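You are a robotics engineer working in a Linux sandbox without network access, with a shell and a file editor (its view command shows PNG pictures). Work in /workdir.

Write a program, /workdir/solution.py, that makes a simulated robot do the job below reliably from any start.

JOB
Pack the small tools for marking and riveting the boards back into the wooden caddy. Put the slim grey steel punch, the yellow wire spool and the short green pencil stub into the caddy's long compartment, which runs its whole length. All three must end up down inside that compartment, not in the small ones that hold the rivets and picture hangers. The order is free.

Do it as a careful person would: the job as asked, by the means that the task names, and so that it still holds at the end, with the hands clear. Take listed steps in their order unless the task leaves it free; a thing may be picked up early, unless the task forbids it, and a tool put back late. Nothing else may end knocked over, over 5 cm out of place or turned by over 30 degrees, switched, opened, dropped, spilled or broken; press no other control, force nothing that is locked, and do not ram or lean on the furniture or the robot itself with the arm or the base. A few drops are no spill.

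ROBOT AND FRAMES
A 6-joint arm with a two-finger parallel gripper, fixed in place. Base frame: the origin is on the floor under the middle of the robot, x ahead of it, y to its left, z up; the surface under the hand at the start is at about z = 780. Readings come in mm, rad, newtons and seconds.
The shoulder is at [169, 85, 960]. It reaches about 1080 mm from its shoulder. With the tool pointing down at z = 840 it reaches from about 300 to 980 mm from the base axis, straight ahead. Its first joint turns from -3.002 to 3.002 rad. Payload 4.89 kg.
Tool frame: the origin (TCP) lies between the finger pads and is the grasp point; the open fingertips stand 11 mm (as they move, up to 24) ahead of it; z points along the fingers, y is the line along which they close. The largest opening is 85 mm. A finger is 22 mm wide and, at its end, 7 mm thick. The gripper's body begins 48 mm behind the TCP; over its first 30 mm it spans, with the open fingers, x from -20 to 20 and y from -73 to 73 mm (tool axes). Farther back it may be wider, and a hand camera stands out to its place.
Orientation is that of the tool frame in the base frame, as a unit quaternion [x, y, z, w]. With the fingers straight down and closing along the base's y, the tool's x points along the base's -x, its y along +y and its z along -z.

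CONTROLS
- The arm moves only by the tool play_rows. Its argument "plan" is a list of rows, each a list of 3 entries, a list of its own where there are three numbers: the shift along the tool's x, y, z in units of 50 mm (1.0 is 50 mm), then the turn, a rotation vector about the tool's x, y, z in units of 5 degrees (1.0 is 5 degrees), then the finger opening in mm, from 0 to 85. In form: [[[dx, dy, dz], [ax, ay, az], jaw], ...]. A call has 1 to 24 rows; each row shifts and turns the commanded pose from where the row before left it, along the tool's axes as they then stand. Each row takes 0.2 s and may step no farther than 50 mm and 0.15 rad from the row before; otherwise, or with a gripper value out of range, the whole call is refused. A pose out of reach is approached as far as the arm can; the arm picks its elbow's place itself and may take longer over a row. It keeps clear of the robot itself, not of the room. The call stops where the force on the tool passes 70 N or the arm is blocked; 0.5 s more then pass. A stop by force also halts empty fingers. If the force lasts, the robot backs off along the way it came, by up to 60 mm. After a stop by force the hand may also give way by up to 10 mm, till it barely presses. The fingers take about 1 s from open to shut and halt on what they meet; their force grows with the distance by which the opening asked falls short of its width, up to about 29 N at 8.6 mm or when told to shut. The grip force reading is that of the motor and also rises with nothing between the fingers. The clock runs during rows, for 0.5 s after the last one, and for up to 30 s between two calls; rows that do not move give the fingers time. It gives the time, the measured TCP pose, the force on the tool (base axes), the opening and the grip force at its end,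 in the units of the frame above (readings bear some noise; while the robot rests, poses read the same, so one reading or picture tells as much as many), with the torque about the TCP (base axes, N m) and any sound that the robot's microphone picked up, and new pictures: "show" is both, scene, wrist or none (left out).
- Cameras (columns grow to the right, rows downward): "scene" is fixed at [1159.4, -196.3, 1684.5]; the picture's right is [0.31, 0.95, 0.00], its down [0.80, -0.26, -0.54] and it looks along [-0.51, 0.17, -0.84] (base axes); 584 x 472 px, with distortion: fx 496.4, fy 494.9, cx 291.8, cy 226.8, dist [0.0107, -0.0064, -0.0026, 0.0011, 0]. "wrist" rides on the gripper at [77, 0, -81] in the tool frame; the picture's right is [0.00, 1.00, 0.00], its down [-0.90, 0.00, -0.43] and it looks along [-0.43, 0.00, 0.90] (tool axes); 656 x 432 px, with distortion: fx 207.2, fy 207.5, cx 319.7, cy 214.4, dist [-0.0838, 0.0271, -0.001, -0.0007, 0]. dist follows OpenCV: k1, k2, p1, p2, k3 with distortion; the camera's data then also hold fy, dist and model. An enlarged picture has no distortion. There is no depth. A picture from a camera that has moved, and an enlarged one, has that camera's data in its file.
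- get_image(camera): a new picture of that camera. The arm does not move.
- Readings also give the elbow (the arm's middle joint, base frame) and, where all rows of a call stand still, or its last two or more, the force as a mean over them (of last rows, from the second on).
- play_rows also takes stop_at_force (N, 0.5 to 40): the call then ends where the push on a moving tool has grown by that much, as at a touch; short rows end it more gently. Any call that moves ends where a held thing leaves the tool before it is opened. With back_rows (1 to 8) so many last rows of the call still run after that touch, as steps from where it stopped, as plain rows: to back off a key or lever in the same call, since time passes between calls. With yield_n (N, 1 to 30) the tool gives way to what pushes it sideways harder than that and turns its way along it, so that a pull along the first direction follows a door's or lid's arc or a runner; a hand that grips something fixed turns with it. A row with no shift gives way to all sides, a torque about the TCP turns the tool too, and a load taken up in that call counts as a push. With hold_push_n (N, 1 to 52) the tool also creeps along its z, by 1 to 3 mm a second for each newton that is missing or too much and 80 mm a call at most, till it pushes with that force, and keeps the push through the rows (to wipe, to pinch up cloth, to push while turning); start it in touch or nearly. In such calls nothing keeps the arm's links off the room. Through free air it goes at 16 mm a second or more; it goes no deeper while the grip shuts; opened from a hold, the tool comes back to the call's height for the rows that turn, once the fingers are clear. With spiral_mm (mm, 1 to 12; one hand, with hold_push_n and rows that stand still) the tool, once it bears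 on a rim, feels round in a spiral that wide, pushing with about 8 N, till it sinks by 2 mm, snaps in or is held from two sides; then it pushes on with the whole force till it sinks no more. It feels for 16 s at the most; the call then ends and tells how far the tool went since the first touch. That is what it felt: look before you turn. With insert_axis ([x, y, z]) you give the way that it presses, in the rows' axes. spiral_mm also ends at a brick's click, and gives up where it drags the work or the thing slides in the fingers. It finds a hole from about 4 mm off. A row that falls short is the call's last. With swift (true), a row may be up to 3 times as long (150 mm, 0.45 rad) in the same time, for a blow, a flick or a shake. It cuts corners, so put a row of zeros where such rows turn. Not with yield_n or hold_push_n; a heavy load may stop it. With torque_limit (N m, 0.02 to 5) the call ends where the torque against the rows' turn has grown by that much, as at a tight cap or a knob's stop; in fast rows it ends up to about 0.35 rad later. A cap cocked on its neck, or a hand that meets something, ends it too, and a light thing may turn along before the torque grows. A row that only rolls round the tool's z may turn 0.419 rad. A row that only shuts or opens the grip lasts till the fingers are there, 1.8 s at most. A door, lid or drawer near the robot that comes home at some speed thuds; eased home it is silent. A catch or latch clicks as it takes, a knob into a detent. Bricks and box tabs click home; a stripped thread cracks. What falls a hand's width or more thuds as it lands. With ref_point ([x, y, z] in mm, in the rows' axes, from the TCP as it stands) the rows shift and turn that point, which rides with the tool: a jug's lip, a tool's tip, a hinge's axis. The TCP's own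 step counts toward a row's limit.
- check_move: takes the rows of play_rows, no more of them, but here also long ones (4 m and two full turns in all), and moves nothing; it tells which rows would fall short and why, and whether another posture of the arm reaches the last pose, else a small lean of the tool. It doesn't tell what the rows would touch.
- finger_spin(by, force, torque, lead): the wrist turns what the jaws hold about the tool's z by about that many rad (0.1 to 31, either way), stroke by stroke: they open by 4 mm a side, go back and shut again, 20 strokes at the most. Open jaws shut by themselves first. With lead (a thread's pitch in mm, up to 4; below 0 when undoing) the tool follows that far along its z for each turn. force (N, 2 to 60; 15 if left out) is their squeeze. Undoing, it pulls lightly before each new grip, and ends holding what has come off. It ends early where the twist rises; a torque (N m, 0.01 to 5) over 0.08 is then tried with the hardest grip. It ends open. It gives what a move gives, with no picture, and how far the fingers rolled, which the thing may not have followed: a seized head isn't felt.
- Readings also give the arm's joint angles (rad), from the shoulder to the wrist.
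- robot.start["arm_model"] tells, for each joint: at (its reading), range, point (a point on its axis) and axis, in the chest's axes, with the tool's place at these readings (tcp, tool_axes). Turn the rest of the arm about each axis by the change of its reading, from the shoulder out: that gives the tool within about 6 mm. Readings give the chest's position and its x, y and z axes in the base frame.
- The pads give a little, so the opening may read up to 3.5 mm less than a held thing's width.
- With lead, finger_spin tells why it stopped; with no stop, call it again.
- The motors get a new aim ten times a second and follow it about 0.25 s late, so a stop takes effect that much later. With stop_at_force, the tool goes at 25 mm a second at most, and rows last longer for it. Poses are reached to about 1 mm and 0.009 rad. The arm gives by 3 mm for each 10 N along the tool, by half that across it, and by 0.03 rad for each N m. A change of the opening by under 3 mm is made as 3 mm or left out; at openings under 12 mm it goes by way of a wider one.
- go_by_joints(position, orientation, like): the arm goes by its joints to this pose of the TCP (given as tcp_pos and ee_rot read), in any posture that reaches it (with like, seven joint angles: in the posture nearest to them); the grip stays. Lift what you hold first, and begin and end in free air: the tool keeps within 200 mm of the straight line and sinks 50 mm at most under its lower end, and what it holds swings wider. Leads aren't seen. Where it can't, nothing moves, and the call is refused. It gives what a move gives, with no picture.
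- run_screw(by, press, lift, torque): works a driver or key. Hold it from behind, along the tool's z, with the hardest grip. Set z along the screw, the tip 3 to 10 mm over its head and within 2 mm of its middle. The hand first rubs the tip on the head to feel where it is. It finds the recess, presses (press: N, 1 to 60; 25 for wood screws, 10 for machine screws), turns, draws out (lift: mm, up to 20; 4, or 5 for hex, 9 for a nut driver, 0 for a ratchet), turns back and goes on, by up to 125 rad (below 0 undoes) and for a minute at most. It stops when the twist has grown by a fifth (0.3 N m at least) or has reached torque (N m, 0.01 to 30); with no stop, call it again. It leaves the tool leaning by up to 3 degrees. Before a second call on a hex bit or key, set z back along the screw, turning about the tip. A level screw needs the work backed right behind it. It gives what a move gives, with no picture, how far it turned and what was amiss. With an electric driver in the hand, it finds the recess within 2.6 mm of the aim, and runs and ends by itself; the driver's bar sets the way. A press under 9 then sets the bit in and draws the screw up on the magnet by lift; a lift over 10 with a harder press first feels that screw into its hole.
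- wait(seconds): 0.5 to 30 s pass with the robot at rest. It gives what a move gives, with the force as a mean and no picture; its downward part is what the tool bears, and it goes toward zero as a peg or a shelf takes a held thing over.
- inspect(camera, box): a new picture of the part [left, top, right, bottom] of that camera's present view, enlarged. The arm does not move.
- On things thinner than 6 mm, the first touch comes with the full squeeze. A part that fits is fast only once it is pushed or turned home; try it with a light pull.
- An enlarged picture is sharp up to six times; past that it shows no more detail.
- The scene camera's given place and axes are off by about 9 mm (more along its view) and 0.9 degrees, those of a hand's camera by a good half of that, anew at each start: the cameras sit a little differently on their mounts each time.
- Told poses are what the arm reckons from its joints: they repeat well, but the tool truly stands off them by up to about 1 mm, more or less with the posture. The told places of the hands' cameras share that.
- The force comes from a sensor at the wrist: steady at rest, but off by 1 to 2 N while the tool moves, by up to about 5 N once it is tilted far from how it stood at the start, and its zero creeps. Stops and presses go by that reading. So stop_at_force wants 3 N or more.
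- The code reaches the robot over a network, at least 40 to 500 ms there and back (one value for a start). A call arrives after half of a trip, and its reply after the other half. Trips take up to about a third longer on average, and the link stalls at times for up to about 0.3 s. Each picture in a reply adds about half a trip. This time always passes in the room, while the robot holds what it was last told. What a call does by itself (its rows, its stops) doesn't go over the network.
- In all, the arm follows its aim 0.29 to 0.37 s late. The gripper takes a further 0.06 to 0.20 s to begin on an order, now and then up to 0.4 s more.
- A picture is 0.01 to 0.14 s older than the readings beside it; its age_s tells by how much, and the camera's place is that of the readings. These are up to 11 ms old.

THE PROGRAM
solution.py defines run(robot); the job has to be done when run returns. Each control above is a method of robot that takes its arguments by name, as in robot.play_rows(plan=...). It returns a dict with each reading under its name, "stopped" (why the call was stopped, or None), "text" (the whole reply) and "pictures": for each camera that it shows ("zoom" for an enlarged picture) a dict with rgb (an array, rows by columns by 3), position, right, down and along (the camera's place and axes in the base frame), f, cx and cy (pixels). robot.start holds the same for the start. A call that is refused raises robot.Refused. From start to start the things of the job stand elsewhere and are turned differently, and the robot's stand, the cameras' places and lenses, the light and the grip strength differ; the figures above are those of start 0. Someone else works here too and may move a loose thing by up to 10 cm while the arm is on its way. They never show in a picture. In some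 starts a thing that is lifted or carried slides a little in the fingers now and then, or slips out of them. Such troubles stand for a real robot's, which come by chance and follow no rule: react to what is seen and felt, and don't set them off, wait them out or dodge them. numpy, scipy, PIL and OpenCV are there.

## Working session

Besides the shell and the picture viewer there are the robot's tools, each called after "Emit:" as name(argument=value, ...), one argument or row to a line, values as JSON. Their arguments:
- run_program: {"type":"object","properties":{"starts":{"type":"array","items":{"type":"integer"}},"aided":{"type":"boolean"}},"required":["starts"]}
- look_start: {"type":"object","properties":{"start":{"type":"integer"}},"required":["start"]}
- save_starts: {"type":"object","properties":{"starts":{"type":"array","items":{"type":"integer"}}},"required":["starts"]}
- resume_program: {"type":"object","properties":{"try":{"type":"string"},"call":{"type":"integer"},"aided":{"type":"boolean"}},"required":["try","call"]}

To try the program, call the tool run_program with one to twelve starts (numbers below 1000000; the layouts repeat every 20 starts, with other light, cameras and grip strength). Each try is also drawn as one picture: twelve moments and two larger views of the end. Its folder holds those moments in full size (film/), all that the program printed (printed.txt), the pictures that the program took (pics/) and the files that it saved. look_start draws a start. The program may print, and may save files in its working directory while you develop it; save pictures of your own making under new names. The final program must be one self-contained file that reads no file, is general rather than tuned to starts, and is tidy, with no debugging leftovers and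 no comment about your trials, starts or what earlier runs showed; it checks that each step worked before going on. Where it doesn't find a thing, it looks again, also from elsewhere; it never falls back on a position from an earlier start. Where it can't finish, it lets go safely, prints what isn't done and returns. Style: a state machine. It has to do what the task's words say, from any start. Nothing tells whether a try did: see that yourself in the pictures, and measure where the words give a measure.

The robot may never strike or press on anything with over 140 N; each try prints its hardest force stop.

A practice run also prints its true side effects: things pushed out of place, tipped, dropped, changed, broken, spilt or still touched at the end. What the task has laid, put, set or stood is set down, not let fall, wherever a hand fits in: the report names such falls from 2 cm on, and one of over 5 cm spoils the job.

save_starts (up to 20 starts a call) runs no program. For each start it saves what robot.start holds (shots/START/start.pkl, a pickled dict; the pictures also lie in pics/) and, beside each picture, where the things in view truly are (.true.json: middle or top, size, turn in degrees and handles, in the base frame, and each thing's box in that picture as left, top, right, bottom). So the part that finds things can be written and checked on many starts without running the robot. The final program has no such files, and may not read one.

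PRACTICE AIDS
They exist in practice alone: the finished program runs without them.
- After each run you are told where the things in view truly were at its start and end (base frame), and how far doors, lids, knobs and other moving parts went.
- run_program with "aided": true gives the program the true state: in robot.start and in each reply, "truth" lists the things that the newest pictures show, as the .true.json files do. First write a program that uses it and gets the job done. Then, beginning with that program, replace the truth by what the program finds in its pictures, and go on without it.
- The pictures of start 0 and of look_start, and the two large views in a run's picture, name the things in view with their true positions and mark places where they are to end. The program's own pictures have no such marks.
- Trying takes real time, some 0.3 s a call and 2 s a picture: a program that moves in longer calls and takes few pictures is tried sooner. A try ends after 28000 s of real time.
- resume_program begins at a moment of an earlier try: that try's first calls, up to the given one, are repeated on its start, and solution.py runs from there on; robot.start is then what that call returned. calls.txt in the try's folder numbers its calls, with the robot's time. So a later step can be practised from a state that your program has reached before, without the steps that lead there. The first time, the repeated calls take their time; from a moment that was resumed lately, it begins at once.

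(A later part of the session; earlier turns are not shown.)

```bash
cd /workdir && md5sum solution.py /tmp/solution_v3.py && wc -l solution.py && python3 -m py_compile solution.py && echo compiled && grep -nE "DEBUG|truth|open\(|pickle" solution.py | head
```

```text
2bb8e1f2a89745d3faa1934f1ea841c5  solution.py
2bb8e1f2a89745d3faa1934f1ea841c5  /tmp/solution_v3.py
1213 solution.py
compiled
```

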